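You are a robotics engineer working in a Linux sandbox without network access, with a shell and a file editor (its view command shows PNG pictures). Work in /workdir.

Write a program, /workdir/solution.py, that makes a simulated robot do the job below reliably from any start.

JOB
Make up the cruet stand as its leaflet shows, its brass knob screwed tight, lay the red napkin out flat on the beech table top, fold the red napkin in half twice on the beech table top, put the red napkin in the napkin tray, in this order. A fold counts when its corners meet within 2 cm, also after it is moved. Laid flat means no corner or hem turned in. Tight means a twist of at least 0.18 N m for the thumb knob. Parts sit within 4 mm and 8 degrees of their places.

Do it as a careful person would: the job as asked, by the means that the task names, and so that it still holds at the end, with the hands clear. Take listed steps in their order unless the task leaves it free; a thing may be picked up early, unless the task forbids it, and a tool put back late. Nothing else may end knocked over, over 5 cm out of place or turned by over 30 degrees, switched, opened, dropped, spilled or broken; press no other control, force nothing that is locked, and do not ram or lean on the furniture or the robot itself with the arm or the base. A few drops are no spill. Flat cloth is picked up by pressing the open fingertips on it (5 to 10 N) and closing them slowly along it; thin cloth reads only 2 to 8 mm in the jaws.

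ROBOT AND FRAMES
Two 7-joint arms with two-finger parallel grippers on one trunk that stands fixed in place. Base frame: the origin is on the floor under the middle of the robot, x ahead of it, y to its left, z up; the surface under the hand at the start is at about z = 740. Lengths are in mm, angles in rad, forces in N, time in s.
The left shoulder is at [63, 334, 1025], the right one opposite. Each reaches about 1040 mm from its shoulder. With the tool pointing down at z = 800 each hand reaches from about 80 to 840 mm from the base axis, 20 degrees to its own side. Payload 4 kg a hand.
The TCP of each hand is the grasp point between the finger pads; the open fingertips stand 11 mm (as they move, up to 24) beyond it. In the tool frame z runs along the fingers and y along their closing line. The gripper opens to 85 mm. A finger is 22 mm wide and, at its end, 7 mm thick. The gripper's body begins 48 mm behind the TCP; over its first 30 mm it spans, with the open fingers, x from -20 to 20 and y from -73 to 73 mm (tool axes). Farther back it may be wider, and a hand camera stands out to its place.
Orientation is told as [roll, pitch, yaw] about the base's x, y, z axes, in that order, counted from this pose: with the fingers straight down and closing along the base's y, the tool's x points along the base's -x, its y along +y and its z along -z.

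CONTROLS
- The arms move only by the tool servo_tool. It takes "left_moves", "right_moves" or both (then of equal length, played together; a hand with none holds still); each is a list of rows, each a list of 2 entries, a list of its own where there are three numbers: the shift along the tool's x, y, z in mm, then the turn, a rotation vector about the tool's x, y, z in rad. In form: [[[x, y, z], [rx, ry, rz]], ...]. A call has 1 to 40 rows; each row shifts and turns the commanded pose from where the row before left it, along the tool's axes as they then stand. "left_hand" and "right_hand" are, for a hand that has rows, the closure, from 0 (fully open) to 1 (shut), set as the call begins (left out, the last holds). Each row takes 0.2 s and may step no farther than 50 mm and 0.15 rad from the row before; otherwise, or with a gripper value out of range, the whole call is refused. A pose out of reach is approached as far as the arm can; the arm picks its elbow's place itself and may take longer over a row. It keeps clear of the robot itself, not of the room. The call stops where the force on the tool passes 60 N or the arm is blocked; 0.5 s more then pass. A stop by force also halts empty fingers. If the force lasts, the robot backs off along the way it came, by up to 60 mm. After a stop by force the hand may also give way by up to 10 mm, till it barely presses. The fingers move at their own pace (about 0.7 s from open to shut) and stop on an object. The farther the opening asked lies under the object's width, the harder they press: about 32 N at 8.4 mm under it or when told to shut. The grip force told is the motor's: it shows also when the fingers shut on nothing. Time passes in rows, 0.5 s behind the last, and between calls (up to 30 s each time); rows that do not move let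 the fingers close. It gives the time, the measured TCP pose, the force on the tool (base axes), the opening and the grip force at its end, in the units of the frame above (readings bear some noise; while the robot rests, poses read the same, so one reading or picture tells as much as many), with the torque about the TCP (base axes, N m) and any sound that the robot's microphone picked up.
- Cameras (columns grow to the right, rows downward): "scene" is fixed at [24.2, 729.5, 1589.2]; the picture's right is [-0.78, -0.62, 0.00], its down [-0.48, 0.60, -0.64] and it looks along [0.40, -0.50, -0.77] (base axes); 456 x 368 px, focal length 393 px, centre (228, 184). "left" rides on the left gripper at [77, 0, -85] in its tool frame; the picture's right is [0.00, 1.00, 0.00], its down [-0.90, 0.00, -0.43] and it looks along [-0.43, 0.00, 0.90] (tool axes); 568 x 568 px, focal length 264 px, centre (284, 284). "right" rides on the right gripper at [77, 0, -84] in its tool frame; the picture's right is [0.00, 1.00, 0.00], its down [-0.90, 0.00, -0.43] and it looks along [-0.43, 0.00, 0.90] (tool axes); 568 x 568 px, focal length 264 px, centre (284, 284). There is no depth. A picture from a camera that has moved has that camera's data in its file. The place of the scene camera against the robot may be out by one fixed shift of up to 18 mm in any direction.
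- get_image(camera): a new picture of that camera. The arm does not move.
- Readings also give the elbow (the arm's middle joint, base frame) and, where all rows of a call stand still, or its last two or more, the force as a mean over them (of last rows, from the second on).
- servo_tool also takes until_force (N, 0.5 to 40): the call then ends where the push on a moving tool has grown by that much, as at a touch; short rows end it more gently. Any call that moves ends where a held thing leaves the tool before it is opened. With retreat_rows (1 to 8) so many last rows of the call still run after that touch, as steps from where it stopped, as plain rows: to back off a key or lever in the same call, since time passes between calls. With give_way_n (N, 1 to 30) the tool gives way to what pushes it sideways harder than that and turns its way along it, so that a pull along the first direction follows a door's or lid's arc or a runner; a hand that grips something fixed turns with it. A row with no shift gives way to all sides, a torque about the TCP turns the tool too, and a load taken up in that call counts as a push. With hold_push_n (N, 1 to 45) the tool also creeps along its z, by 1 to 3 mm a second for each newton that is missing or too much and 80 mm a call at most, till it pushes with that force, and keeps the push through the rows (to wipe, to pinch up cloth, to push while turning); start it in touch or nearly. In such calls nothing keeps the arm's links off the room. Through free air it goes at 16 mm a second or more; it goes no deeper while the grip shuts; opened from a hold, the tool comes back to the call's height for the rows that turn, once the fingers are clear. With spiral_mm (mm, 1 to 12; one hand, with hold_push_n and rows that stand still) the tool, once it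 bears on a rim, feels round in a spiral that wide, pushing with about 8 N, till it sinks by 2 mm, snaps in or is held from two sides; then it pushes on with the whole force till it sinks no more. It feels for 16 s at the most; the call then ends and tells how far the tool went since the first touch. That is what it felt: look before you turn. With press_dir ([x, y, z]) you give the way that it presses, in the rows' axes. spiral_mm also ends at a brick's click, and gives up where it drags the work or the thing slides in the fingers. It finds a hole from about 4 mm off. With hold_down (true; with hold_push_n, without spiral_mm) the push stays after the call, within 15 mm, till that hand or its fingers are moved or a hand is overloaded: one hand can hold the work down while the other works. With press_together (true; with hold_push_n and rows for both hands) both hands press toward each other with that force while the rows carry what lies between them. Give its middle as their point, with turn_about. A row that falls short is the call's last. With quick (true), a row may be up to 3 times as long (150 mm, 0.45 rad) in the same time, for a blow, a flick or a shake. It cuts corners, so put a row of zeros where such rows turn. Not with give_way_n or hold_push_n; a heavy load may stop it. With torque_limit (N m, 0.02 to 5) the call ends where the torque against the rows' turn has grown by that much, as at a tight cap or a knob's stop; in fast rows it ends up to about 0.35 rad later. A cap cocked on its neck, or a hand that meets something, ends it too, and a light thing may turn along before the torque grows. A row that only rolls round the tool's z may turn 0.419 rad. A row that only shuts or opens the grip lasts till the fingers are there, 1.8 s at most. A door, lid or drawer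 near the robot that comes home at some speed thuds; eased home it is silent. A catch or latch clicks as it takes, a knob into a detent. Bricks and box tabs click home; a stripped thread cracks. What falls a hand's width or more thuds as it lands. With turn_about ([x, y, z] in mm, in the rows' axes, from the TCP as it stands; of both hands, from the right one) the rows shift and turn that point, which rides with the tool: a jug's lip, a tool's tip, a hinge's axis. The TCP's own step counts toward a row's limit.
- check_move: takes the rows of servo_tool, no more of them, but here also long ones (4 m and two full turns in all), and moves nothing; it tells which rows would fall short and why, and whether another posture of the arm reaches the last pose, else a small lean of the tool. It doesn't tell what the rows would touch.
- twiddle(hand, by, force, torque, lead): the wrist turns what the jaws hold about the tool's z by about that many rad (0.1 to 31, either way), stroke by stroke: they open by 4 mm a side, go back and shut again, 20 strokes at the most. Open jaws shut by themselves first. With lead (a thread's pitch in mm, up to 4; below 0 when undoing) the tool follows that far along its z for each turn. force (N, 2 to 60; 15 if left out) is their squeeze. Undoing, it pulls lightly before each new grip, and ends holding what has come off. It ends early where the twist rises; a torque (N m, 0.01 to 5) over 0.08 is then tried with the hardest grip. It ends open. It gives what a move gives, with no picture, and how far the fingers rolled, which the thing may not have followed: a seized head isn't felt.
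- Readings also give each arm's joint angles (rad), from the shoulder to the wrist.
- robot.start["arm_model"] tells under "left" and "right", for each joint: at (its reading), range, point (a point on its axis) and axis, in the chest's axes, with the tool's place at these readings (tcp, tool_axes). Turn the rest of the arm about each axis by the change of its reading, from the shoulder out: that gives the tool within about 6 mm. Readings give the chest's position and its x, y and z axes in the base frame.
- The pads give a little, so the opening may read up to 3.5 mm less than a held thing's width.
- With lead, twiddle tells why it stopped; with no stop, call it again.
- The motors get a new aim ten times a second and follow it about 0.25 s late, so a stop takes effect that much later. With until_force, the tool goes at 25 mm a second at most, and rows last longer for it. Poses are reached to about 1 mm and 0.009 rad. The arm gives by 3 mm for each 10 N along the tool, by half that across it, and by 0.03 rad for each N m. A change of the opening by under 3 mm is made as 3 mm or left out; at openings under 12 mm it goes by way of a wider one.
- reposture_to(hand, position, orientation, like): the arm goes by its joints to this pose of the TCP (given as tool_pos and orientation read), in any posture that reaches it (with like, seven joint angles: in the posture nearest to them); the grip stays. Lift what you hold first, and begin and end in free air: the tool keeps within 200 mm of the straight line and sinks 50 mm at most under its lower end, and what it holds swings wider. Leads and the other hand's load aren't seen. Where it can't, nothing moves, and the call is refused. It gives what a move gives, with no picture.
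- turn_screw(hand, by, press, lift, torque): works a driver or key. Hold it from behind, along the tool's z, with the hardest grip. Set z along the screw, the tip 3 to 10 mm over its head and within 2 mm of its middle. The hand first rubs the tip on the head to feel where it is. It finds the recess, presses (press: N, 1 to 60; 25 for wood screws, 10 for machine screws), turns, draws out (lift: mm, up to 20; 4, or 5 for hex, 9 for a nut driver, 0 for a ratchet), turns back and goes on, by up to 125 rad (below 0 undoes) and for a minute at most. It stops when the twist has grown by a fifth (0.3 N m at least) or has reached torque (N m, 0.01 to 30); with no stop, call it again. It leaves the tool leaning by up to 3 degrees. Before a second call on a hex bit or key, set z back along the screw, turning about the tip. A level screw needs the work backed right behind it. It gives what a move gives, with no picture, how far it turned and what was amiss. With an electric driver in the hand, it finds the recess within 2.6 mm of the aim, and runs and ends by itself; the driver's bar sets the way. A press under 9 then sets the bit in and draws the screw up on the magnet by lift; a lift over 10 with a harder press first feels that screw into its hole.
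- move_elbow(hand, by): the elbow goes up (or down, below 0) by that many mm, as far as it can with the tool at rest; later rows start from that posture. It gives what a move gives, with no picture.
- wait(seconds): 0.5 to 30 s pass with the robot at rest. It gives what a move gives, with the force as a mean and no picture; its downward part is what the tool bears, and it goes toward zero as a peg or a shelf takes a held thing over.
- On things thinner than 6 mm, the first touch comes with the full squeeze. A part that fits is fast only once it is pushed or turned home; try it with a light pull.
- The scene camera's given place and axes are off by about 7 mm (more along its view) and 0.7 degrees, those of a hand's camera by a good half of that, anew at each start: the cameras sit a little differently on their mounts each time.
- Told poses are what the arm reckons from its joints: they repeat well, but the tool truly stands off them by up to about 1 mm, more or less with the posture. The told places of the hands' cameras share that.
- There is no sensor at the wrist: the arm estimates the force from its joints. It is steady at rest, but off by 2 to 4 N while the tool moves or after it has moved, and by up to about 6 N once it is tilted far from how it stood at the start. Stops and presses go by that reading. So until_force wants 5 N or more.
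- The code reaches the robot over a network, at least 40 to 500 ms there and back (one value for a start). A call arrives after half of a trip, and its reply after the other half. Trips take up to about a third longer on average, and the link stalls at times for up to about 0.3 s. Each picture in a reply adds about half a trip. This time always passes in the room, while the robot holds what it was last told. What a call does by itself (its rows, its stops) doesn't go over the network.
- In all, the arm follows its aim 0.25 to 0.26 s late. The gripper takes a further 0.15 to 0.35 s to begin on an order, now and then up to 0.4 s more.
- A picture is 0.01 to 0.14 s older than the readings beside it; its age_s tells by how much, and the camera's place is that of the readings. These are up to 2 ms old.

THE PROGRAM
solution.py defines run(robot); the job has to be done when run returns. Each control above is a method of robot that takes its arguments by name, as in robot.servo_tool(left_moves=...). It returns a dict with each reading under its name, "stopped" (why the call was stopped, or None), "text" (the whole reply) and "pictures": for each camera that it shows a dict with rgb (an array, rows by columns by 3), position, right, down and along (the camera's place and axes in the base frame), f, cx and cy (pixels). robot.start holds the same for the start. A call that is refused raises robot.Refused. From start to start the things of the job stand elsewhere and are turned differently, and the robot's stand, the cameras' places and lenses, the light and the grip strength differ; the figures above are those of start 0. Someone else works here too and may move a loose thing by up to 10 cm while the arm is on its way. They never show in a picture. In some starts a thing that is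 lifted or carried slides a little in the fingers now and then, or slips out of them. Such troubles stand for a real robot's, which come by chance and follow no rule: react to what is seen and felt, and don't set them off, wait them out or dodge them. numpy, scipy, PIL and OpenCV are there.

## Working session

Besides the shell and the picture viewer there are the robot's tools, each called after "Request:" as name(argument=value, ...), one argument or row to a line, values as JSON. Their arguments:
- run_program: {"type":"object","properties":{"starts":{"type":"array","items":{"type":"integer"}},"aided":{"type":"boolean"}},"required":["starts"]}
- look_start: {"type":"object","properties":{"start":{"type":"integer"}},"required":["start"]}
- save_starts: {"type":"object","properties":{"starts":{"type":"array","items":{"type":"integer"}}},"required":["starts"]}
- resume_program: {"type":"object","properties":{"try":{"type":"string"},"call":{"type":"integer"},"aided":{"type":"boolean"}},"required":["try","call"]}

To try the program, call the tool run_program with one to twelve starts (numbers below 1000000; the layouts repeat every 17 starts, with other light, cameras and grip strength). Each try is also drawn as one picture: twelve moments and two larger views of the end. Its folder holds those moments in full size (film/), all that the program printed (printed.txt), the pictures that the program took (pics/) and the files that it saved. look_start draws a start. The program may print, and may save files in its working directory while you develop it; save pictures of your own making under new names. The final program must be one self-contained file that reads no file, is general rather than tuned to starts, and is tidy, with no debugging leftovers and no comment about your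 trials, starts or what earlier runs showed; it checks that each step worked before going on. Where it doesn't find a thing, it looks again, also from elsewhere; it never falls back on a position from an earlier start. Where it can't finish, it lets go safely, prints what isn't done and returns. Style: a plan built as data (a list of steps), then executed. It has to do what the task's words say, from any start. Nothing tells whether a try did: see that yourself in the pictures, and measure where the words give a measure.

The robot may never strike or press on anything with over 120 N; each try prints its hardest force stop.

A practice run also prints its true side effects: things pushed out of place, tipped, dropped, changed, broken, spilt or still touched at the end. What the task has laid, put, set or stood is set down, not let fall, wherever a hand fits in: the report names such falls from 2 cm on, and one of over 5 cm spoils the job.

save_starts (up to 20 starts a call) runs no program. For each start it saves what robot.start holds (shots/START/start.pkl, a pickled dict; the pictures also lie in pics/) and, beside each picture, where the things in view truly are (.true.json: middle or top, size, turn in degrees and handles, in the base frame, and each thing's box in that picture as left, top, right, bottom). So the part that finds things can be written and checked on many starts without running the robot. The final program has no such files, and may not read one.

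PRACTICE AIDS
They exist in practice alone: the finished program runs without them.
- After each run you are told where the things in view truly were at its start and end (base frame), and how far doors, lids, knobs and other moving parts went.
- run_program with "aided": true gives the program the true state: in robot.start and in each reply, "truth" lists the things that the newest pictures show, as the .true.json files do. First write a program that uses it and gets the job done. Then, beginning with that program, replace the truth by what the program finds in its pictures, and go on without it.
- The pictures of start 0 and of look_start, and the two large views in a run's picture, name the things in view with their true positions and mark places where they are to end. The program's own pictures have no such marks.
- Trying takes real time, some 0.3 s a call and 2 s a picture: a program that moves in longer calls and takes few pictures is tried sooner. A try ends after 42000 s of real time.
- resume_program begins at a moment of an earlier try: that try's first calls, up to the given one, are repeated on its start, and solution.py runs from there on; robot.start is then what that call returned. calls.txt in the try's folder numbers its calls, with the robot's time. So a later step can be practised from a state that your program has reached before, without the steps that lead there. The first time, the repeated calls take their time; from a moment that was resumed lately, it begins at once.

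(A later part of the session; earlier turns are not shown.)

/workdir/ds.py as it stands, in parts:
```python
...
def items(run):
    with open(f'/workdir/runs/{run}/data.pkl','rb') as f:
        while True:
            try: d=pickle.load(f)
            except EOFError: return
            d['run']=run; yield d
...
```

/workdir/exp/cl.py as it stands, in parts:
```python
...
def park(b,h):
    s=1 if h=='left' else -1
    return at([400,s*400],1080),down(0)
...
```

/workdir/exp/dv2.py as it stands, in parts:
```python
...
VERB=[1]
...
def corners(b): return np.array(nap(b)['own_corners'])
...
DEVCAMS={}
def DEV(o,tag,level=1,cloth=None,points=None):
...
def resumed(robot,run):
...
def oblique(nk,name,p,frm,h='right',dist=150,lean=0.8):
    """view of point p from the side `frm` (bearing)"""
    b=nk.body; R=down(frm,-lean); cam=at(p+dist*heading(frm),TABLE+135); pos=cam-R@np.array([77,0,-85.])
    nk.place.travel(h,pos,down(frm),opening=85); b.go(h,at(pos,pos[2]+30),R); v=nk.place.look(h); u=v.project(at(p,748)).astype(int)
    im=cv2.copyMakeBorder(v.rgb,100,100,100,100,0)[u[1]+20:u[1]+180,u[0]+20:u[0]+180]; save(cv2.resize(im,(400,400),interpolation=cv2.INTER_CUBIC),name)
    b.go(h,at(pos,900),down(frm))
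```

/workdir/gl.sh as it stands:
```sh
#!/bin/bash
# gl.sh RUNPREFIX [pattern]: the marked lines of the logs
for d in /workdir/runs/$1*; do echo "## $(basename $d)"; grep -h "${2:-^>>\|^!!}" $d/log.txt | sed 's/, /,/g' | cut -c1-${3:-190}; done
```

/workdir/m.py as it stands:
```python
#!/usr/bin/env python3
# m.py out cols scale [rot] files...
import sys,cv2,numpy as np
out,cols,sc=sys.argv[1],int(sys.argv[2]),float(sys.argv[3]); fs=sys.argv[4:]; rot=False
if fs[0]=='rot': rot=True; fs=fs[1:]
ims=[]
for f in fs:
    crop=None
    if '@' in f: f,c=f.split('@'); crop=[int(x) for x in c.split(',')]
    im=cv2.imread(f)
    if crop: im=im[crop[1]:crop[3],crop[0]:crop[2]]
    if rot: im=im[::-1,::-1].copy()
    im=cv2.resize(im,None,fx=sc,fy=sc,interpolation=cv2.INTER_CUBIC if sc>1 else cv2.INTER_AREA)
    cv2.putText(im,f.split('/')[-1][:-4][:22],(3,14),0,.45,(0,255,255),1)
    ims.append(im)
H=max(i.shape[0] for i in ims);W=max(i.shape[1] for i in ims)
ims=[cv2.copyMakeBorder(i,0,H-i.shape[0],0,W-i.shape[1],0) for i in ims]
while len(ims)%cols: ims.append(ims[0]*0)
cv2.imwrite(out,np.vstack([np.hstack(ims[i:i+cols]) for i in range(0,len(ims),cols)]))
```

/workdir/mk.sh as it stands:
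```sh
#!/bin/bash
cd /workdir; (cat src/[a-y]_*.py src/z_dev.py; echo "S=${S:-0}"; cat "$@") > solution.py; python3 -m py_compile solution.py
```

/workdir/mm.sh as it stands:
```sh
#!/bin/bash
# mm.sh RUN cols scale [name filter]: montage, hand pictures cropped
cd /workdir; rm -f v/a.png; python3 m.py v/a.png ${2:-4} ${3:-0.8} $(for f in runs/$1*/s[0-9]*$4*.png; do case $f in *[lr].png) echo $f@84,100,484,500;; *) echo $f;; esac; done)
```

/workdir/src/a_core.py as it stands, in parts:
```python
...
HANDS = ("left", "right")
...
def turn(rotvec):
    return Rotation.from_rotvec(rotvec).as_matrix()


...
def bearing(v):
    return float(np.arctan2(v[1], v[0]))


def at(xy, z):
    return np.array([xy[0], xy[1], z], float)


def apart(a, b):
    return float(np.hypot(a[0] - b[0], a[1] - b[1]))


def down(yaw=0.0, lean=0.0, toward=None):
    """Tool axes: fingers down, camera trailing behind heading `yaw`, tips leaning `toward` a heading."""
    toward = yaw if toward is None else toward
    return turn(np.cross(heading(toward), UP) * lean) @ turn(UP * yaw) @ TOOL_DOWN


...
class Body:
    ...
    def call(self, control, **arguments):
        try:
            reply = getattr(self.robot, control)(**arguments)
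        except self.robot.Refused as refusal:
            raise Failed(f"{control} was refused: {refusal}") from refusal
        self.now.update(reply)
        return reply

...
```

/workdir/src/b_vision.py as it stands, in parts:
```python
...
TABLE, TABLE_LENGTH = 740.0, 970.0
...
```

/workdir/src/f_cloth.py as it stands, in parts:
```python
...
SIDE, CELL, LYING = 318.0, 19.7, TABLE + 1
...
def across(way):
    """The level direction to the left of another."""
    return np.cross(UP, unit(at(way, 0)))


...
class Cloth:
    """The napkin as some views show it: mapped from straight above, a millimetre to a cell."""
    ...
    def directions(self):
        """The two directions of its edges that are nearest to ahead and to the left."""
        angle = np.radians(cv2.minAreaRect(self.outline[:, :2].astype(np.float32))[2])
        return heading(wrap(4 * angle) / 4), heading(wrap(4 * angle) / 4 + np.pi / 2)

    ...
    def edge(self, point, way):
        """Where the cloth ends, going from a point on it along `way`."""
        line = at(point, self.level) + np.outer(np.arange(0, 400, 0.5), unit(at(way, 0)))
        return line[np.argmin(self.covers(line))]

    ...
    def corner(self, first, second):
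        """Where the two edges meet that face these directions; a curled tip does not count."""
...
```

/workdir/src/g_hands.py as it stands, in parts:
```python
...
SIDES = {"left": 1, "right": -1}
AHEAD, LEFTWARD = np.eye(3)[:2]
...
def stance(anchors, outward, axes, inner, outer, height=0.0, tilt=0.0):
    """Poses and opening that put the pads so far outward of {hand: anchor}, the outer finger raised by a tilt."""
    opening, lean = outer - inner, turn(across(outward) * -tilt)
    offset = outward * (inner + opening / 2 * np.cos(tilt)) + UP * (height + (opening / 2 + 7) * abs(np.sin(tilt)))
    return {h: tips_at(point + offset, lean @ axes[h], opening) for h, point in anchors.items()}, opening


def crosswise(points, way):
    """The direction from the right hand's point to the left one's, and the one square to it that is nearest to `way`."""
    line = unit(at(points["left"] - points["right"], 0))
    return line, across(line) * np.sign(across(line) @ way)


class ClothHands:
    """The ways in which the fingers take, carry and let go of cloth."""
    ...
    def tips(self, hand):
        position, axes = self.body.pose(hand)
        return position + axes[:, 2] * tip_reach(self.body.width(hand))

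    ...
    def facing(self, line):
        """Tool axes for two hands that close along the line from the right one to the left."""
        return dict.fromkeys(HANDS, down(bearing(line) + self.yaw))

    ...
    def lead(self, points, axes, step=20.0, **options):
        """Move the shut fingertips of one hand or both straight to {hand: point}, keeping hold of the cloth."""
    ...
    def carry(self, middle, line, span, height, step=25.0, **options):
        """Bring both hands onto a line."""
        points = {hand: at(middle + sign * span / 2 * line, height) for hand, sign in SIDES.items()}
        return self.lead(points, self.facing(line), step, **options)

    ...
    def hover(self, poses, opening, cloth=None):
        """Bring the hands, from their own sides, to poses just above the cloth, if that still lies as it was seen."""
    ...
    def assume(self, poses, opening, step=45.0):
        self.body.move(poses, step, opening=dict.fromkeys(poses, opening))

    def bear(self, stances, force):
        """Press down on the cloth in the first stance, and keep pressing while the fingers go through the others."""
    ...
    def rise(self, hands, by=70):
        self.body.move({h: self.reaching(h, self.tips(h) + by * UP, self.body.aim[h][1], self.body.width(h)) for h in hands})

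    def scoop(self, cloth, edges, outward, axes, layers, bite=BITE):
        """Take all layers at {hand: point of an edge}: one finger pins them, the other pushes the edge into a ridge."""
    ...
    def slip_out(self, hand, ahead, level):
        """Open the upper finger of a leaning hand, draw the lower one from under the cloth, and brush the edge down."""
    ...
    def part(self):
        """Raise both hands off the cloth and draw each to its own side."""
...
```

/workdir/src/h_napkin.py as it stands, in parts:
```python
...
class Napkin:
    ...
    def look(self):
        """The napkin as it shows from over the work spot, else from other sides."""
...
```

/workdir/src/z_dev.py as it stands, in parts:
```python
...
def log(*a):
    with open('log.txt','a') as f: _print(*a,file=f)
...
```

```bash
cd /workdir; grep -n "def unhand" -A28 exp/old_hands2.txt; grep -l "iron" exp/*.py; grep -n "def iron" -A14 exp/h[0-9]*.py exp/old_g_napkin.txt | head -60; tail -40 runs/084*/log.txt | cut -c1-170
```

```text
159:    def unhand(self, outward, level, tab):
160-        """Let go of an upturned edge and brush it down."""
161-        held, axes = {h: at(self.tips(h), level) for h in self.holding}, {h: self.body.aim[h][1] for h in self.holding}
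162-        self.holding = ()
163-        for inner, height, step in ((-6, 4, 4), (4, 4, 4), (14, 11, 4), (tab - 14, 12, 5), (tab - 4, 3, 4)):
164-            self.assume(*stance(held, outward, axes, inner, inner + 36, height), step)
165-            DEV(self, f"u{inner:.0f}_{height}", 2 if height == 3 else 3)
166-        self.bear([stance(held, outward, axes, inner, inner + 36)], 8)
167-        DEV(self, "pressed", 2)
168-        self.assume(*stance(held, outward, axes, inner, inner + 36, 60))
169-
170-    def part(self):
171-        """Raise both hands off the cloth and draw each to its own side."""
172-        body = self.body
173-        here = {hand: body.aim[hand][0] for hand in HANDS}
174-        if apart(*here.values()) < 330:
175-            away = unit(at(here["left"] - here["right"], 0))
176-            for rise, spread in ((CLEAR + 20, 20 * away), (CLEAR + 60, 40 * away + [0, 110, 0])):
177-                goals = {h: at(here[h] + s * spread, max(here[h][2], rise)) for h, s in SIDES.items()}
178-                body.move({h: (p, body.leaning(h, p, body.aim[h][1], 0.985)) for h, p in goals.items()})
exp/g8.py
exp/j4.py
exp/j7.py
#56 510.2 servo L1 [460.4, -40.0, 771.7] [-0.03, 0.0, 2.95] q[1.4, 0.5, 0.9, -1.0] F[0, 1, 0] w50.2 g0.1  [3s] 
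#57 511.2 servo L1 [459.5, -40.9, 772.9] [-0.03, 0.0, 2.95] q[1.4, 0.5, 0.9, -1.0] F[0, 1, 0] w50.2 g0.0  [3s] 
#58 513.3 servo L7 [459.1, -40.5, 761.7] [-0.02, 0.0, 2.95] q[1.5, 0.5, 0.9, -1.0] F[-1, 2, 8] w50.8 g1.2 R7 [351.9, -19.5, 763.0] [0.02, 0.0, -0.19] q[1.9, 0.8, 0.6, 1.4
#59 515.3 servo L3 [459.9, -38.7, 763.3] [-0.03, 0.01, 2.94] q[1.5, 0.6, 0.9, -1.0] F[-1, -2, 7] w41.2 g1.0 R3 [355.1, -15.0, 763.3] [0.03, -0.0, -0.2] q[1.9, 0.8, 0.6, 1
#60 516.7 servo L3 [460.4, -34.3, 764.4] [-0.04, -0.0, 2.94] q[1.5, 0.5, 0.9, -1.0] F[-2, -4, 7] w32.0 g2.6 R3 [355.4, -13.2, 764.1] [0.04, -0.0, -0.19] q[1.9, 0.8, 0.6, 
#61 518.0 servo L3 [462.1, -25.9, 765.0] [-0.05, 0.0, 2.96] q[1.5, 0.5, 0.9, -1.0] F[-2, -3, 7] w22.4 g2.4 R3 [355.5, -5.3, 764.7] [0.05, -0.0, -0.2] q[1.9, 0.8, 0.6, 1.4
#62 519.0 servo L1 [462.4, -22.8, 765.3] [-0.01, -0.0, 2.95] q[1.5, 0.5, 0.9, -0.9] F[0, 1, 3] w22.1 g0.0 R1 [356.3, -5.6, 766.6] [0.0, 0.0, -0.2] q[1.9, 0.8, 0.7, 1.4] F
#63 520.1 servo L1 [462.2, -25.8, 767.7] [0.0, -0.0, 2.95] q[1.5, 0.5, 0.9, -0.9] F[-1, 1, 0] w22.1 g0.1 R1 [356.5, -5.7, 768.5] [0.0, 0.0, -0.2] q[1.9, 0.8, 0.7, 1.4] F[
#64 521.5 servo L3 [461.7, -29.1, 768.0] [0.0, -0.0, 2.95] q[1.5, 0.5, 0.9, -0.9] F[-1, 1, 0] w2.3 g31.8 R3 [355.9, -9.2, 769.0] [0.0, -0.0, -0.2] q[1.9, 0.8, 0.7, 1.4] F
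#65   pic left [[323.0, 266.0, 750.0], [326.0, 271.0, 749.0], [319.0, -8.0, 741.0], [323.0, -16.0, 749.0]] 0.45
#66   pic right [[323.0, 266.0, 750.0], [326.0, 271.0, 749.0], [318.0, -8.0, 741.0], [323.0, -16.0, 749.0]] 0.45
#67 524.4 servo L2 [462.0, -7.1, 795.8] [0.12, 0.01, 2.96] q[1.6, 0.1, 0.7, -0.6] F[2, -2, -2] w2.3 g32.3 R2 [355.0, 8.3, 796.9] [0.12, 0.0, -0.17] q[1.9, 0.7, 0.6, 1.5] 
#68 526.3 servo L6 [463.7, 98.4, 872.9] [0.12, 0.0, 3.0] q[1.7, 0.1, 0.8, -0.4] F[5, -3, -2] w2.3 g31.8 R6 [356.0, 108.1, 874.7] [0.14, 0.02, -0.14] q[1.6, 0.6, 0.9, 1.6]
#69 528.0 servo L4 [463.7, 173.9, 834.0] [0.12, 0.0, 3.04] q[1.9, 0.1, 0.7, -0.3] F[4, -2, -1] w2.3 g32.0 R4 [355.7, 180.4, 835.9] [0.14, 0.02, -0.11] q[1.4, 0.7, 1.0, 1.
#70   pic left [[323.0, 267.0, 751.0], [326.0, 272.0, 749.0], [317.0, 183.0, 809.0], [324.0, 173.0, 815.0]] 0.26
#71   pic right [[323.0, 267.0, 751.0], [326.0, 272.0, 749.0], [317.0, 183.0, 809.0], [324.0, 173.0, 815.0]] 0.26
#72   pic scene [[323.0, 267.0, 751.0], [326.0, 272.0, 749.0], [317.0, 183.0, 809.0], [324.0, 173.0, 815.0]] 0.26
#73 530.6 servo L2 [457.1, 203.6, 803.8] [0.12, 0.0, 3.05] q[2.0, 0.1, 0.6, -0.2] F[3, -2, 0] w2.3 g31.8 R2 [348.9, 208.5, 805.4] [0.14, 0.02, -0.1] q[1.3, 0.7, 0.9, 1.5]
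#74 532.0 servo L3 [459.1, 217.3, 780.8] [0.12, 0.0, 3.05] q[2.0, 0.1, 0.5, -0.2] F[4, -2, 1] w2.3 g31.6 R3 [350.7, 222.6, 782.6] [0.14, 0.02, -0.1] q[1.3, 0.7, 0.9, 1.5]
#75   pic left [[323.0, 271.0, 751.0], [327.0, 276.0, 749.0], [312.0, 225.0, 756.0], [319.0, 215.0, 762.0]] 0.25
#76   pic right [[323.0, 271.0, 751.0], [327.0, 276.0, 749.0], [312.0, 225.0, 756.0], [319.0, 215.0, 762.0]] 0.25
#77 534.4 servo L4 [461.0, 229.0, 773.0] [0.13, 0.0, 3.04] q[2.0, 0.1, 0.5, -0.2] F[4, 0, -1] w36.3 g0.1 R4 [352.5, 235.6, 774.7] [0.14, 0.02, -0.11] q[1.2, 0.7, 0.9, 1.5
#78 535.8 servo L3 [462.0, 239.3, 773.3] [0.13, 0.0, 3.04] q[2.0, 0.1, 0.5, -0.1] F[3, -1, -1] w36.3 g0.0 R3 [353.3, 244.6, 773.9] [0.14, 0.02, -0.11] q[1.2, 0.7, 1.0, 1.
#79 537.4 servo L4 [463.3, 249.4, 780.4] [0.13, 0.0, 3.04] q[2.0, 0.1, 0.5, -0.1] F[2, 0, -1] w36.3 g0.1 R4 [354.3, 254.6, 781.1] [0.14, 0.02, -0.11] q[1.1, 0.7, 1.0, 1.6
#80 539.0 servo L4 [465.5, 270.2, 779.3] [0.13, 0.0, 3.05] q[2.0, 0.1, 0.5, -0.1] F[3, -1, -2] w24.4 g0.1 R4 [356.2, 274.9, 779.9] [0.14, 0.02, -0.1] q[1.0, 0.7, 1.0, 1.6
#81   pic scene [[321.0, 272.0, 742.0], [324.0, 277.0, 742.0], [309.0, 270.0, 753.0], [310.0, 291.0, 741.0]] 0.29
#82 540.3 servo L1 [465.3, 268.4, 805.6] [0.13, 0.01, 3.05] q[2.0, 0.1, 0.6, -0.1] F[4, 0, -2] w24.4 g0.1 R1 [356.0, 272.7, 805.7] [0.14, 0.03, -0.1] q[1.0, 0.7, 1.1, 1.6
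#83 541.7 servo L3 [459.7, 206.4, 805.9] [0.13, 0.01, 3.05] q[2.0, 0.1, 0.6, -0.2] F[4, 0, -2] w24.4 g0.0 R3 [350.0, 210.3, 805.4] [0.15, 0.02, -0.1] q[1.3, 0.7, 0.9, 1.5
#84 542.7 servo L1 [459.2, 206.4, 777.9] [0.13, 0.01, 3.05] q[2.0, 0.1, 0.5, -0.2] F[4, 1, -1] w24.4 g0.0 R1 [349.9, 210.7, 777.7] [0.14, 0.03, -0.1] q[1.3, 0.7, 0.9, 1.5
#85 544.8 servo L7 [459.8, 205.2, 768.1] [0.13, 0.01, 3.05] q[2.0, 0.1, 0.5, -0.2] F[4, 2, 6] w24.4 g0.6 R7 [350.6, 211.6, 768.3] [0.15, 0.03, -0.11] q[1.3, 0.7, 0.9, 1.5
#86 546.2 servo L3 [459.0, 210.5, 766.5] [0.13, 0.01, 3.04] q[2.0, 0.1, 0.5, -0.2] F[5, 1, 4] w37.0 g0.1 R3 [350.2, 216.8, 767.7] [0.14, 0.02, -0.1] q[1.3, 0.7, 0.9, 1.5]
#87 547.6 servo L3 [458.7, 216.9, 764.5] [0.13, 0.01, 3.04] q[2.0, 0.1, 0.4, -0.2] F[5, 0, 5] w48.8 g0.1 R3 [350.0, 222.3, 766.1] [0.14, 0.02, -0.1] q[1.3, 0.7, 0.9, 1.5]
#88 548.9 servo L3 [460.2, 222.7, 760.9] [0.13, 0.02, 3.04] q[2.0, 0.1, 0.4, -0.2] F[6, 1, 5] w61.1 g0.7 R3 [350.5, 229.8, 763.0] [0.14, 0.02, -0.1] q[1.3, 0.7, 0.9, 1.5]
#89 550.3 servo L3 [459.6, 227.5, 757.1] [0.13, 0.0, 3.05] q[2.0, 0.1, 0.4, -0.2] F[6, 2, 3] w71.6 g0.0 R3 [351.1, 234.7, 760.2] [0.14, 0.02, -0.1] q[1.2, 0.7, 0.9, 1.5] 
#90 551.6 servo L2 [459.2, 228.1, 821.2] [0.13, 0.01, 3.05] q[2.0, 0.1, 0.6, -0.1] F[8, 3, -2] w70.0 g0.1 R2 [350.9, 235.4, 823.2] [0.15, 0.02, -0.1] q[1.2, 0.7, 1.0, 1.6
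#91 553.7 servo L3 [473.4, 224.3, 910.1] [0.12, 0.03, 3.05] q[1.8, 0.0, 0.9, -0.1] F[1, 1, 1] w70.0 g0.0 R3 [339.1, 235.6, 907.3] [0.14, 0.04, -0.1] q[1.1, 0.6, 1.2, 1.6]
#92 555.2 servo L3 [499.4, 336.6, 950.3] [0.12, 0.03, 3.05] q[1.7, -0.0, 1.0, 0.1] F[1, 1, 0] w70.0 g0.0 R3 [310.5, 127.4, 950.1] [0.14, 0.04, -0.1] q[1.5, 0.5, 1.1, 1.6]
#93 561.0 servo L25 [401.4, 420.5, 1079.5] [0.0, 0.0, -0.0] q[1.6, -0.0, 1.4, -2.8] F[0, 0, 0] w70.0 g0.1  [4s] 
#94 562.8 servo R4 [419.5, 149.6, 1040.4] [-0.0, 0.0, -0.01] q[0.7, 0.6, 1.7, 1.9] F[-1, 0, 1] w85.1 g0.0  [1s] 
#95   pic right [[311.0, 277.0, 742.0], [314.0, 283.0, 742.0], [300.0, 266.0, 758.0], [297.0, 294.0, 740.0]] 0.29
```

```bash
cd /workdir
cat > exp/k4.py <<'E'
VERB[0]=2
def run(robot):
    nk,b=resumed(robot,'110'); hands=nk.hands
    DEV(nk,'start')
    oblique(nk,'o0',np.array([525,200,0.]),np.pi/2,'left')
    for i in range(2):
        b.call('wait',seconds=10); DEV(nk,'waited')
    axes={'left':down(0),'right':down(np.pi)}
    axes={'left':down(np.pi/2),'right':down(-np.pi/2)}
    C=corners(b); pts={'left':at(C[0]+[0,-14,0],TABLE+4),'right':at(C[1]+[0,14,0],TABLE+4)}
    st=stance(pts,AHEAD,axes,-36,-12,20)
    hands.hover(*st); DEV(nk,'hover')
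    hands.bear([stance(pts,AHEAD,axes,-36,-12)],10); DEV(nk,'pressed')
    hands.assume(*stance(pts,AHEAD,axes,-36,-12,40)); DEV(nk,'up')
    hands.assume(*stance(pts,AHEAD,axes,-36,-12,3))
    hands.bear([stance(pts,AHEAD,axes,-36,-12)]*4,25); DEV(nk,'pressed')
    hands.assume(*stance(pts,AHEAD,axes,-36,-12,40)); DEV(nk,'up')
    hands.part(); nk.place.park('right')
    oblique(nk,'o1',np.array([525,200,0.]),np.pi/2,'left')
E
S=4 ./mk.sh exp/dv2.py exp/k4.py
```

```text
(no output)
```

Request:
resume_program(
  try="110_start4",
  call=480,
  aided=true,
)

```text
start 4: the program ran to its end; ended at 1026 s after 36 calls; force stops 0; side effects: none; picture: runs/111_start4/film.png
truly, at the start (base frame, mm): cruet stand middle [565.0, 253.0, 803.0], turned -69.0 degrees; handle post middle [419.0, 491.0, 796.0], turned -93.0 degrees; salt shaker middle [400.0, 207.0, 778.0], turned 45.0 degrees; pepper shaker middle [279.0, 488.0, 778.0], turned 118.0 degrees; sesame oil cruet middle [468.0, 397.0, 784.0], turned -160.0 degrees; rice vinegar cruet middle [373.0, 306.0, 784.0], turned 91.0 degrees; thumb knob middle [346.0, 537.0, 756.0], turned 165.0 degrees; red napkin middle [661.0, -243.0, 770.0], its own corners [[610.0, -124.0, 759.0], [573.0, -307.0, 756.0], [730.0, -357.0, 757.0], [742.0, -178.0, 757.0]], 32% lying open; beech table top top [598.0, 50.0, 740.0], turned -90.0 degrees; napkin tray top [408.0, -270.0, 745.0], turned -90.0 degrees; linen basket middle [659.0, -244.0, 758.0], turned -95.0 degrees; peg board middle [389.0, 492.0, 755.0], turned -93.0 degrees; napkin tray middle [408.0, -270.0, 754.0], turned -90.0 degrees; leaflet middle [800.0, 292.0, 873.0], turned -86.0 degrees
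truly, at the end (base frame, mm): cruet stand middle [563.0, 441.0, 803.0], turned -69.0 degrees; handle post middle [562.0, 441.0, 810.0], turned -75.0 degrees; salt shaker middle [512.0, 462.0, 790.0], turned 30.0 degrees; pepper shaker middle [541.0, 390.0, 790.0], turned -159.0 degrees; sesame oil cruet middle [584.0, 491.0, 796.0], turned 87.0 degrees; rice vinegar cruet middle [614.0, 418.0, 796.0], turned -120.0 degrees; thumb knob middle [563.0, 441.0, 865.0], turned 165.0 degrees; red napkin middle [456.0, 49.0, 743.0], its own corners [[547.0, 203.0, 741.0], [528.0, -108.0, 746.0], [519.0, -111.0, 742.0], [525.0, 206.0, 741.0]], 52% lying open; beech table top top [598.0, 50.0, 740.0], turned -90.0 degrees; napkin tray top [408.0, -270.0, 745.0], turned -90.0 degrees; peg board middle [389.0, 492.0, 755.0], turned -92.0 degrees; leaflet middle [800.0, 292.0, 873.0], turned -86.0 degrees; splash collar middle [373.0, -565.0, 753.0], turned -90.0 degrees; napkin tray middle [408.0, -270.0, 754.0], turned -90.0 degrees; enamel pot middle [548.0, -685.0, 781.0], turned -90.0 degrees
```

```bash
cd /workdir; ./gl.sh 111; ./mm.sh 111 5 1
```

```text
## 111_start4
>>   start    #1 30 [528,204,741] [11,4,15] 21 [523,-107,742] [7,4,10] tips [([399,419,1057],40.0),([480,74,1030],84.7)]
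>>   waited   #7 30 [528,204,741] [11,4,15] 21 [523,-107,742] [7,4,10] tips [([529,351,878],85.3),([480,75,1029],84.7)]
>>   waited   #9 30 [528,204,741] [11,4,15] 21 [523,-107,742] [7,4,10] tips [([529,351,878],85.3),([480,75,1029],84.7)]
>>   hover    #17 30 [528,204,741] [11,4,15] 21 [523,-107,742] [7,4,10] tips [([515,194,765],24.1),([506,-88,764],24.1)]
>>   pressed  #19 30 [528,204,740] [23,-5,1] 21 [523,-107,740] [10,4,2] tips [([516,193,742],24.4),([506,-89,742],24.1)]
>>   up       #21 03 [550,200,741] [-23,5,0] 21 [522,-108,742] [9,4,5] tips [([515,194,779],24.1),([505,-89,780],24.1)]
>>   pressed  #27 03 [549,201,740] [-22,3,0] 21 [523,-108,740] [10,5,2] tips [([515,194,742],25.5),([507,-88,742],25.2)]
>>   up       #29 03 [547,203,741] [-22,3,0] 21 [519,-111,742] [9,3,4] tips [([512,194,771],24.1),([502,-93,767],24.1)]
```

View /workdir/v/a.png

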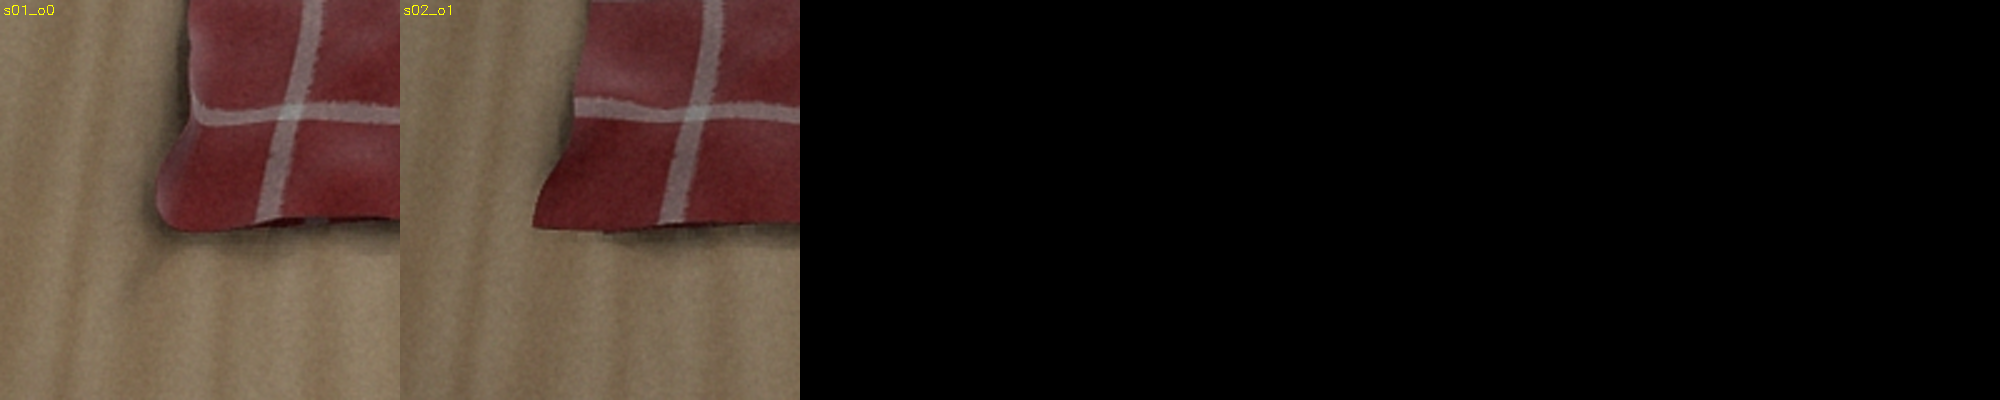

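```bash
cd /workdir
./gl.sh 079 '^>>\|^[a-z]' | head -30; ls runs/079*; cat exp/h4.py 2>/dev/null | head -50; cat runs/079*/printed.txt | head -30
```

```text
## 079_start0
calls.txt
data.pkl
film
film.png
log.txt
pics
printed.txt
s01_scoopedl.png
s02_scoopedr.png
s03_downl.png
s04_downr.png
s05_u-4_0l.png
s06_u-4_0r.png
s07_fold1.png
s08_scoopedl.png
s09_scoopedr.png
s10_downl.png
s11_downr.png
s12_u-4_0l.png
s13_u-4_0r.png
s14_fold2.png
solution.py
DEVCAMS.update({'scooped':'lr','down':'lr'})
def run(robot):
    w,b=workplace(robot); nk=Napkin(w); X,Y=np.eye(3)[:2]
    nk.spot=np.array([480.,110,741]); cl=nk.survey(); print(corners(b).astype(int).tolist())
    nk.fold(cl,-X,1,dict(left=21,right=21),10*Y)
    nk.spot=np.array([420.,110,741]); cl=look(nk,'fold1')
    nk.fold(cl,Y,2,dict(left=21,right=22),-6*Y)
    nk.spot=np.array([420.,150,741]); cl=look(nk,'fold2'); rel(b,'end',False)
[[643, 271, 741], [328, 265, 748], [323, -37, 741], [641, -44, 741]]
scooped  [[611, 269, 741], [329, 266, 748], [323, -37, 741], [613, -40, 742]]
   tips [([611, 251, 741], 2.3), ([613, -25, 741], 2.0)]
again left [324.2 265.8 742. ] [-1.4  4.4  1. ]
again right [315.7 -33.7 742. ] [-9.2  3.4  1. ]
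above    [[396, 270, 807], [329, 266, 748], [317, -35, 741], [396, -41, 810]]
down     [[341, 273, 748], [330, 269, 750], [313, -35, 741], [332, -37, 752]]
   tips [([340, 255, 748], 2.3), ([331, -22, 750], 2.0)]
u-4_0    [[320, 268, 760], [328, 272, 746], [313, -35, 741], [313, -35, 770]]
u24_2    [[311, 269, 757], [328, 272, 746], [313, -35, 741], [296, -36, 753]]
u24_60   [[317, 268, 759], [328, 272, 746], [313, -35, 741], [296, -36, 753]]
fold1    [[317, 268, 759], [328, 272, 746], [313, -35, 741], [296, -36, 753]] gaps [17, 20, 304, 307, 303, 309]
   call 39 t 476.6 open 0.51 area 0.483
scooped  [[317, 268, 759], [329, 271, 746], [316, -19, 740], [296, -21, 745]]
   tips [([429, -32, 742], 4.3), ([319, -17, 741], 2.0)]
again left [467.6 260.9 744. ] [ 2.4 -0.2  3. ]
again right [323.7 272.7 744. ] [ 8.8 -0.8  3. ]
above    [[317, 270, 759], [329, 272, 746], [427, 81, 741], [309, 195, 813]]
down     [[310, 270, 758], [329, 272, 746], [416, 120, 757], [318, 250, 756]]
   tips [([449, 246, 751], 2.0), ([340, 256, 753], 2.0)]
u-4_0    [[308, 273, 753], [328, 273, 742], [413, 119, 757], [322, 286, 757]]
u24_2    [[308, 273, 753], [328, 273, 742], [408, 138, 757], [322, 292, 747]]
u24_60   [[308, 272, 753], [328, 273, 742], [406, 137, 756], [322, 289, 752]]
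fold2    [[308, 272, 753], [328, 273, 742], [406, 137, 756], [322, 289, 752]] gaps [22, 173, 22, 157, 166, 19]
   call 75 t 526.2 open 0.27 area 0.253
end      [308, 272, 753] [[20, 1, -11], [98, -135, 3], [14, 17, -1]] spread 173
```

```bash
cd /workdir; cat > exp/var.py <<'E'
def variant(VARS):
    i=int(open('/workdir/var.txt').read()); open('/workdir/var.txt','w').write(str(i+1)); log('>> VARIANT',VARS[i%len(VARS)]); return VARS[i%len(VARS)]
E
cat > exp/k5.py <<'E'
DEVCAMS.update(opened='lr',stroked='lr')
VERB[0]=2
def across_axes(line): return {'left':down(bearing(line)),'right':down(bearing(line)+np.pi)}
def unroll(self,ahead,level,push=10,pin=-16,gap=2.5):
    held,axes={h:at(self.tips(h),level) for h in self.holding},{h:self.body.aim[h][1] for h in self.holding}; self.holding=()
    for inner,height,step in ((-6,5,4),(push,5,4),(push,32,10)):
        self.assume(*stance(held,ahead,axes,inner,inner+40,height),step)
    DEV(self,'opened')
    self.assume(*stance(held,ahead,axes,pin,pin+10,30))
    st=[stance(held,ahead,axes,pin,pin+w,2,tilt=gap/(w+7)) for w in (10,24,38,52,66)]
    self.assume(*st[0],10)
    self.bear(st,6); DEV(self,'stroked')
    self.rise(held,50); DEV(self,'up')
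ClothHands.unroll=unroll
def fold1(self,cloth,inset=38,tab=40,shift=4,bite=44,**kw):
    hands,body=self.hands,self.body; ahead,left=cloth.directions()
    corners={k:cloth.corner(-ahead,s*left) for k,s in SIDES.items()}
    line,outward=crosswise(corners,-ahead); hands.facing=across_axes
    edges={h:cloth.edge(corners[h]-s*inset*line-25*outward,outward) for h,s in SIDES.items()}
    hands.scoop(cloth,edges,outward,hands.facing(line),1,bite); DEV(self,'scooped')
    held=[hands.tips(h) for h in HANDS]; start,span=np.mean(held,0),apart(*held)
    spine=at([max(self.place.table.front+30,340),cloth.middle[1]],LYING)
    hands.carry(start,line,span,TABLE+30)
    hands.carry(spine-15*AHEAD,LEFTWARD,span,TABLE+135,15); DEV(self,'pulled')
    goals={h:spine+159*AHEAD+s*159*LEFTWARD for h,s in SIDES.items()}
    for stops in (((110,95),(tab+30,66)),((tab+14,34),(tab,10))):
        seen={h:Cloth([self.place.look(h)],goals[h],140).corner(AHEAD,s*LEFTWARD) for h,s in SIDES.items()}
        log('>> goals',*(g.round().tolist() for g in seen.values()))
        goals={h:seen[h] if apart(seen[h],goals[h])<(70 if stops[0][0]>100 else 20) else goals[h] for h in HANDS}
        line,ahead=crosswise(goals,AHEAD)
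        for back,height in stops:
            hands.carry(sum(goals.values())/2-back*ahead+shift*line,line,span,TABLE+2+height,15)
    DEV(self,'down')
    hands.unroll(ahead,TABLE+4,**kw)
def run(robot):
    v=variant([dict(bite=32,tab=38,inset=24),dict(bite=44,tab=50,inset=24)])
    nk,b=resumed(robot,'094')
    fold1(nk,nk.look(),**v)
    cl=nk.look(); DEV(nk,'strip',1,cl)
E
echo 0 > var.txt; S=4 ./mk.sh exp/dv2.py exp/var.py exp/k5.py
```

```text
(no output)
```

Request:
resume_program(
  try="096_start4",
  call=429,
  aided=true,
)

```text
start 4: the program ran to its end; ended at 961 s after 53 calls; force stops 0; side effects: none; picture: runs/112_start4/film.png
truly, at the start (base frame, mm): cruet stand middle [565.0, 253.0, 803.0], turned -69.0 degrees; handle post middle [419.0, 491.0, 796.0], turned -93.0 degrees; salt shaker middle [400.0, 207.0, 778.0], turned 45.0 degrees; pepper shaker middle [279.0, 488.0, 778.0], turned 118.0 degrees; sesame oil cruet middle [468.0, 397.0, 784.0], turned -160.0 degrees; rice vinegar cruet middle [373.0, 306.0, 784.0], turned 91.0 degrees; thumb knob middle [346.0, 537.0, 756.0], turned 165.0 degrees; red napkin middle [661.0, -243.0, 770.0], its own corners [[610.0, -124.0, 759.0], [573.0, -307.0, 756.0], [730.0, -357.0, 757.0], [742.0, -178.0, 757.0]], 32% lying open; beech table top top [598.0, 50.0, 740.0], turned -90.0 degrees; napkin tray top [408.0, -270.0, 745.0], turned -90.0 degrees; linen basket middle [659.0, -244.0, 758.0], turned -95.0 degrees; peg board middle [389.0, 492.0, 755.0], turned -93.0 degrees; napkin tray middle [408.0, -270.0, 754.0], turned -90.0 degrees; leaflet middle [800.0, 292.0, 873.0], turned -86.0 degrees
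truly, at the end (base frame, mm): cruet stand middle [563.0, 441.0, 803.0], turned -69.0 degrees; handle post middle [562.0, 441.0, 810.0], turned -75.0 degrees; salt shaker middle [512.0, 462.0, 790.0], turned 30.0 degrees; pepper shaker middle [540.0, 390.0, 790.0], turned -159.0 degrees; sesame oil cruet middle [584.0, 491.0, 796.0], turned 87.0 degrees; rice vinegar cruet middle [614.0, 418.0, 796.0], turned -120.0 degrees; thumb knob middle [563.0, 441.0, 865.0], turned 165.0 degrees; red napkin middle [478.0, 51.0, 743.0], its own corners [[560.0, 214.0, 746.0], [541.0, -101.0, 755.0], [542.0, -111.0, 743.0], [550.0, 206.0, 741.0]], 51% lying open; beech table top top [598.0, 50.0, 740.0], turned -90.0 degrees; napkin tray top [408.0, -270.0, 745.0], turned -90.0 degrees; peg board middle [389.0, 492.0, 755.0], turned -92.0 degrees; leaflet middle [800.0, 292.0, 873.0], turned -86.0 degrees
```

Request:
resume_program(
  try="096_start4",
  call=429,
  aided=true,
)

```text
start 4: the program ran to its end; ended at 960 s after 52 calls; force stops 0; side effects: none; picture: runs/113_start4/film.png
truly, at the start (base frame, mm): cruet stand middle [565.0, 253.0, 803.0], turned -69.0 degrees; handle post middle [419.0, 491.0, 796.0], turned -93.0 degrees; salt shaker middle [400.0, 207.0, 778.0], turned 45.0 degrees; pepper shaker middle [279.0, 488.0, 778.0], turned 118.0 degrees; sesame oil cruet middle [468.0, 397.0, 784.0], turned -160.0 degrees; rice vinegar cruet middle [373.0, 306.0, 784.0], turned 91.0 degrees; thumb knob middle [346.0, 537.0, 756.0], turned 165.0 degrees; red napkin middle [661.0, -243.0, 770.0], its own corners [[610.0, -124.0, 759.0], [573.0, -307.0, 756.0], [730.0, -357.0, 757.0], [742.0, -178.0, 757.0]], 32% lying open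; beech table top top [598.0, 50.0, 740.0], turned -90.0 degrees; napkin tray top [408.0, -270.0, 745.0], turned -90.0 degrees; linen basket middle [659.0, -244.0, 758.0], turned -95.0 degrees; peg board middle [389.0, 492.0, 755.0], turned -93.0 degrees; napkin tray middle [408.0, -270.0, 754.0], turned -90.0 degrees; leaflet middle [800.0, 292.0, 873.0], turned -86.0 degrees
truly, at the end (base frame, mm): cruet stand middle [563.0, 441.0, 803.0], turned -69.0 degrees; handle post middle [562.0, 441.0, 810.0], turned -75.0 degrees; salt shaker middle [512.0, 462.0, 790.0], turned 30.0 degrees; pepper shaker middle [540.0, 390.0, 790.0], turned -159.0 degrees; sesame oil cruet middle [584.0, 491.0, 796.0], turned 87.0 degrees; rice vinegar cruet middle [614.0, 418.0, 796.0], turned -120.0 degrees; thumb knob middle [563.0, 441.0, 865.0], turned 165.0 degrees; red napkin middle [459.0, 61.0, 743.0], its own corners [[528.0, 220.0, 765.0], [523.0, -91.0, 751.0], [526.0, -97.0, 743.0], [530.0, 207.0, 741.0]], 49% lying open; beech table top top [598.0, 50.0, 740.0], turned -90.0 degrees; napkin tray top [408.0, -270.0, 745.0], turned -90.0 degrees; peg board middle [389.0, 492.0, 755.0], turned -92.0 degrees; leaflet middle [800.0, 292.0, 873.0], turned -86.0 degrees
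```

```bash
cd /workdir; ./gl.sh 11[23]; ./mm.sh 11[23] 5 0.8
```

```text
## 112_start4
>> VARIANT {'bite': 32,'tab': 38,'inset': 24}
>>   same 0.76 0.04
>>   scooped  #19 [[342,230,740],[351,-81,742],[630,-84,743],[619,221,741]] tips [([343,211,745],1.7),([351,-60,745],2.0)]
>>   pulled   #22 [[326,224,871],[324,-86,872],[540,-106,743],[549,195,741]] tips [([325,205,876],1.7),([325,-65,875],2.0)]
>> goals [557.0,203.0,741.0] [543.0,-100.0,741.0]
>> goals [547.0,206.0,741.0] [542.0,-101.0,741.0]
>>   down     #31 30 [549,195,741] [-39,16,6] 21 [541,-107,746] [-38,8,5] tips [([509,191,752],1.7),([506,-77,755],2.0)]
>>   opened   #36 30 [551,200,741] [1,12,15] 21 [541,-108,743] [-13,12,22] tips [([540,190,777],40.9),([536,-78,776],40.0)]
>>   stroked  #45 30 [550,206,741] [11,8,5] 21 [542,-110,744] [-2,10,11] tips [([526,191,743],66.4),([522,-78,743],66.1)]
>>   up       #47 30 [550,206,741] [10,8,5] 21 [542,-111,743] [-1,10,12] tips [([525,191,793],66.1),([521,-78,791],65.5)]
>> strip call 53 t 961.3 open 0.51 area 0.478 30 [550,206,741] [10,8,5] 21 [542,-111,743] [-1,10,12]
## 113_start4
>> VARIANT {'bite': 44,'tab': 50,'inset': 24}
>>   same 0.73 0.03
>>   scooped  #19 [[340,222,741],[357,-78,742],[625,-86,744],[620,219,741]] tips [([354,212,745],2.3),([362,-60,745],11.3)]
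>>   pulled   #22 [[312,216,866],[320,-84,872],[524,-93,743],[520,208,741]] tips [([325,205,875],2.3),([325,-66,875],11.3)]
>> goals [525.0,216.0,741.0] [526.0,-88.0,741.0]
>> goals [519.0,216.0,741.0] [458.0,-170.0,741.0]
>>   down     #31 30 [521,206,741] [-65,7,3] 21 [524,-93,744] [-53,5,5] tips [([469,202,752],2.3),([476,-70,752],11.3)]
>>   opened   #36 30 [528,206,741] [-69,12,8] 12 [473,-90,743] [50,-4,1] tips [([499,203,776],40.3),([505,-69,776],40.3)]
>>   stroked  #45 30 [532,198,740] [-22,17,3] 21 [527,-96,741] [-7,6,13] tips [([486,203,743],66.4),([493,-70,743],66.7)]
>>   up       #47 30 [530,207,741] [-2,13,24] 21 [526,-97,743] [-3,6,8] tips [([486,203,793],66.4),([491,-71,792],66.4)]
>> strip call 52 t 960.4 open 0.49 area 0.465 30 [530,207,741] [-2,13,24] 21 [526,-97,743] [-3,6,8]
```

View /workdir/v/a.png

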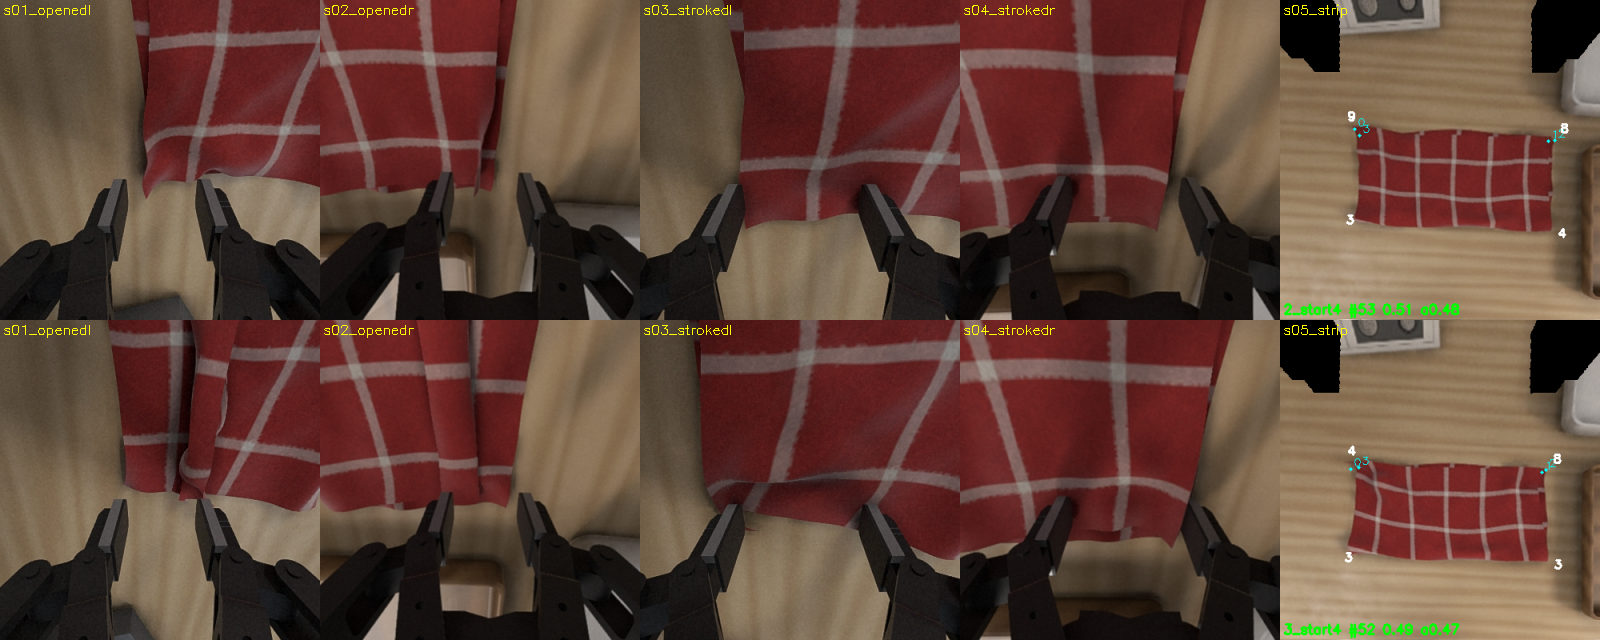

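```bash
cd /workdir
cat > exp/k6.py <<'E'
DEVCAMS.update(down='ls')
VERB[0]=2
def fold2(self,inset=60,bite=44,tab=29,lean=0.7,apex=0.43):
    hands, hand, cloth = self.hands, "left", self.look()
    ahead, left = cloth.directions()
    right_end, left_end = ({h: cloth.corner(way, sign * ahead) for h, sign in SIDES.items()} for way in (-left, left))
    (first_line, outward), (line, way) = crosswise(right_end, -left), crosswise(left_end, left)
    edge = cloth.edge(right_end["left"] - inset * first_line - 25 * outward, outward)
    end = at(left_end["left"] - inset * line - tab * way, TABLE + 18)
    def axes(share, lean):
        return turn(across(way) * lean) @ down(bearing(first_line + share * (line - first_line)) + np.pi)
    self.place.park("right")
    hands.scoop(cloth, {hand: edge}, outward, {hand: axes(0, 0)}, 2, bite)
    DEV(self, "scooped")
    start = hands.tips(hand)
    for share, height, leaned in ((0.08, 30, 0), (0.5, apex * apart(start, end), 0.5), (0.8, 70, 0.9), (0.94, 40, 1), (1, 18, 1)):
        hands.lead({hand: at(start + share * (end - start), TABLE + height)}, {hand: axes(share, leaned * lean)})
    DEV(self, "down")
    hands.slip_out(hand, way, TABLE + 8)
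    DEV(self, "packet", 1, self.look())
def run(robot):
    v=variant([dict(inset=62),dict(inset=78,bite=36)])
    nk,b=resumed(robot,'112')
    fold2(nk,**v)
E
echo 0 > var.txt; S=4 ./mk.sh exp/dv2.py exp/var.py exp/k6.py
```

```text
(no output)
```

Request:
resume_program(
  try="112_start4",
  call=482,
  aided=true,
)

```text
start 4: the program ran to its end; ended at 1033 s after 44 calls; force stops 0; side effects: none; picture: runs/114_start4/film.png
truly, at the start (base frame, mm): cruet stand middle [565.0, 253.0, 803.0], turned -69.0 degrees; handle post middle [419.0, 491.0, 796.0], turned -93.0 degrees; salt shaker middle [400.0, 207.0, 778.0], turned 45.0 degrees; pepper shaker middle [279.0, 488.0, 778.0], turned 118.0 degrees; sesame oil cruet middle [468.0, 397.0, 784.0], turned -160.0 degrees; rice vinegar cruet middle [373.0, 306.0, 784.0], turned 91.0 degrees; thumb knob middle [346.0, 537.0, 756.0], turned 165.0 degrees; red napkin middle [661.0, -243.0, 770.0], its own corners [[610.0, -124.0, 759.0], [573.0, -307.0, 756.0], [730.0, -357.0, 757.0], [742.0, -178.0, 757.0]], 32% lying open; beech table top top [598.0, 50.0, 740.0], turned -90.0 degrees; napkin tray top [408.0, -270.0, 745.0], turned -90.0 degrees; linen basket middle [659.0, -244.0, 758.0], turned -95.0 degrees; peg board middle [389.0, 492.0, 755.0], turned -93.0 degrees; napkin tray middle [408.0, -270.0, 754.0], turned -90.0 degrees; leaflet middle [800.0, 292.0, 873.0], turned -86.0 degrees
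truly, at the end (base frame, mm): cruet stand middle [563.0, 441.0, 803.0], turned -69.0 degrees; handle post middle [562.0, 441.0, 810.0], turned -75.0 degrees; salt shaker middle [512.0, 462.0, 790.0], turned 30.0 degrees; pepper shaker middle [540.0, 390.0, 790.0], turned -159.0 degrees; sesame oil cruet middle [584.0, 491.0, 796.0], turned 87.0 degrees; rice vinegar cruet middle [614.0, 418.0, 796.0], turned -120.0 degrees; thumb knob middle [563.0, 441.0, 865.0], turned 165.0 degrees; red napkin middle [486.0, 136.0, 747.0], its own corners [[561.0, 214.0, 747.0], [526.0, 206.0, 743.0], [553.0, 204.0, 773.0], [551.0, 206.0, 741.0]], 25% lying open; beech table top top [598.0, 50.0, 740.0], turned -90.0 degrees; napkin tray top [408.0, -270.0, 745.0], turned -90.0 degrees; peg board middle [389.0, 492.0, 755.0], turned -92.0 degrees; leaflet middle [800.0, 292.0, 873.0], turned -86.0 degrees
```

Request:
resume_program(
  try="112_start4",
  call=482,
  aided=true,
)

```text
start 4: the program ran to its end; ended at 1030 s after 42 calls; force stops 0; side effects: none; picture: runs/115_start4/film.png
truly, at the start (base frame, mm): cruet stand middle [565.0, 253.0, 803.0], turned -69.0 degrees; handle post middle [419.0, 491.0, 796.0], turned -93.0 degrees; salt shaker middle [400.0, 207.0, 778.0], turned 45.0 degrees; pepper shaker middle [279.0, 488.0, 778.0], turned 118.0 degrees; sesame oil cruet middle [468.0, 397.0, 784.0], turned -160.0 degrees; rice vinegar cruet middle [373.0, 306.0, 784.0], turned 91.0 degrees; thumb knob middle [346.0, 537.0, 756.0], turned 165.0 degrees; red napkin middle [661.0, -243.0, 770.0], its own corners [[610.0, -124.0, 759.0], [573.0, -307.0, 756.0], [730.0, -357.0, 757.0], [742.0, -178.0, 757.0]], 32% lying open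; beech table top top [598.0, 50.0, 740.0], turned -90.0 degrees; napkin tray top [408.0, -270.0, 745.0], turned -90.0 degrees; linen basket middle [659.0, -244.0, 758.0], turned -95.0 degrees; peg board middle [389.0, 492.0, 755.0], turned -93.0 degrees; napkin tray middle [408.0, -270.0, 754.0], turned -90.0 degrees; leaflet middle [800.0, 292.0, 873.0], turned -86.0 degrees
truly, at the end (base frame, mm): cruet stand middle [563.0, 441.0, 803.0], turned -69.0 degrees; handle post middle [562.0, 441.0, 810.0], turned -75.0 degrees; salt shaker middle [512.0, 462.0, 790.0], turned 30.0 degrees; pepper shaker middle [540.0, 390.0, 790.0], turned -159.0 degrees; sesame oil cruet middle [584.0, 491.0, 796.0], turned 87.0 degrees; rice vinegar cruet middle [614.0, 418.0, 796.0], turned -120.0 degrees; thumb knob middle [563.0, 441.0, 865.0], turned 165.0 degrees; red napkin middle [484.0, 131.0, 746.0], its own corners [[560.0, 215.0, 746.0], [477.0, 162.0, 742.0], [561.0, 193.0, 747.0], [550.0, 206.0, 741.0]], 26% lying open; beech table top top [598.0, 50.0, 740.0], turned -90.0 degrees; napkin tray top [408.0, -270.0, 745.0], turned -90.0 degrees; peg board middle [389.0, 492.0, 755.0], turned -92.0 degrees; leaflet middle [800.0, 292.0, 873.0], turned -86.0 degrees
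```

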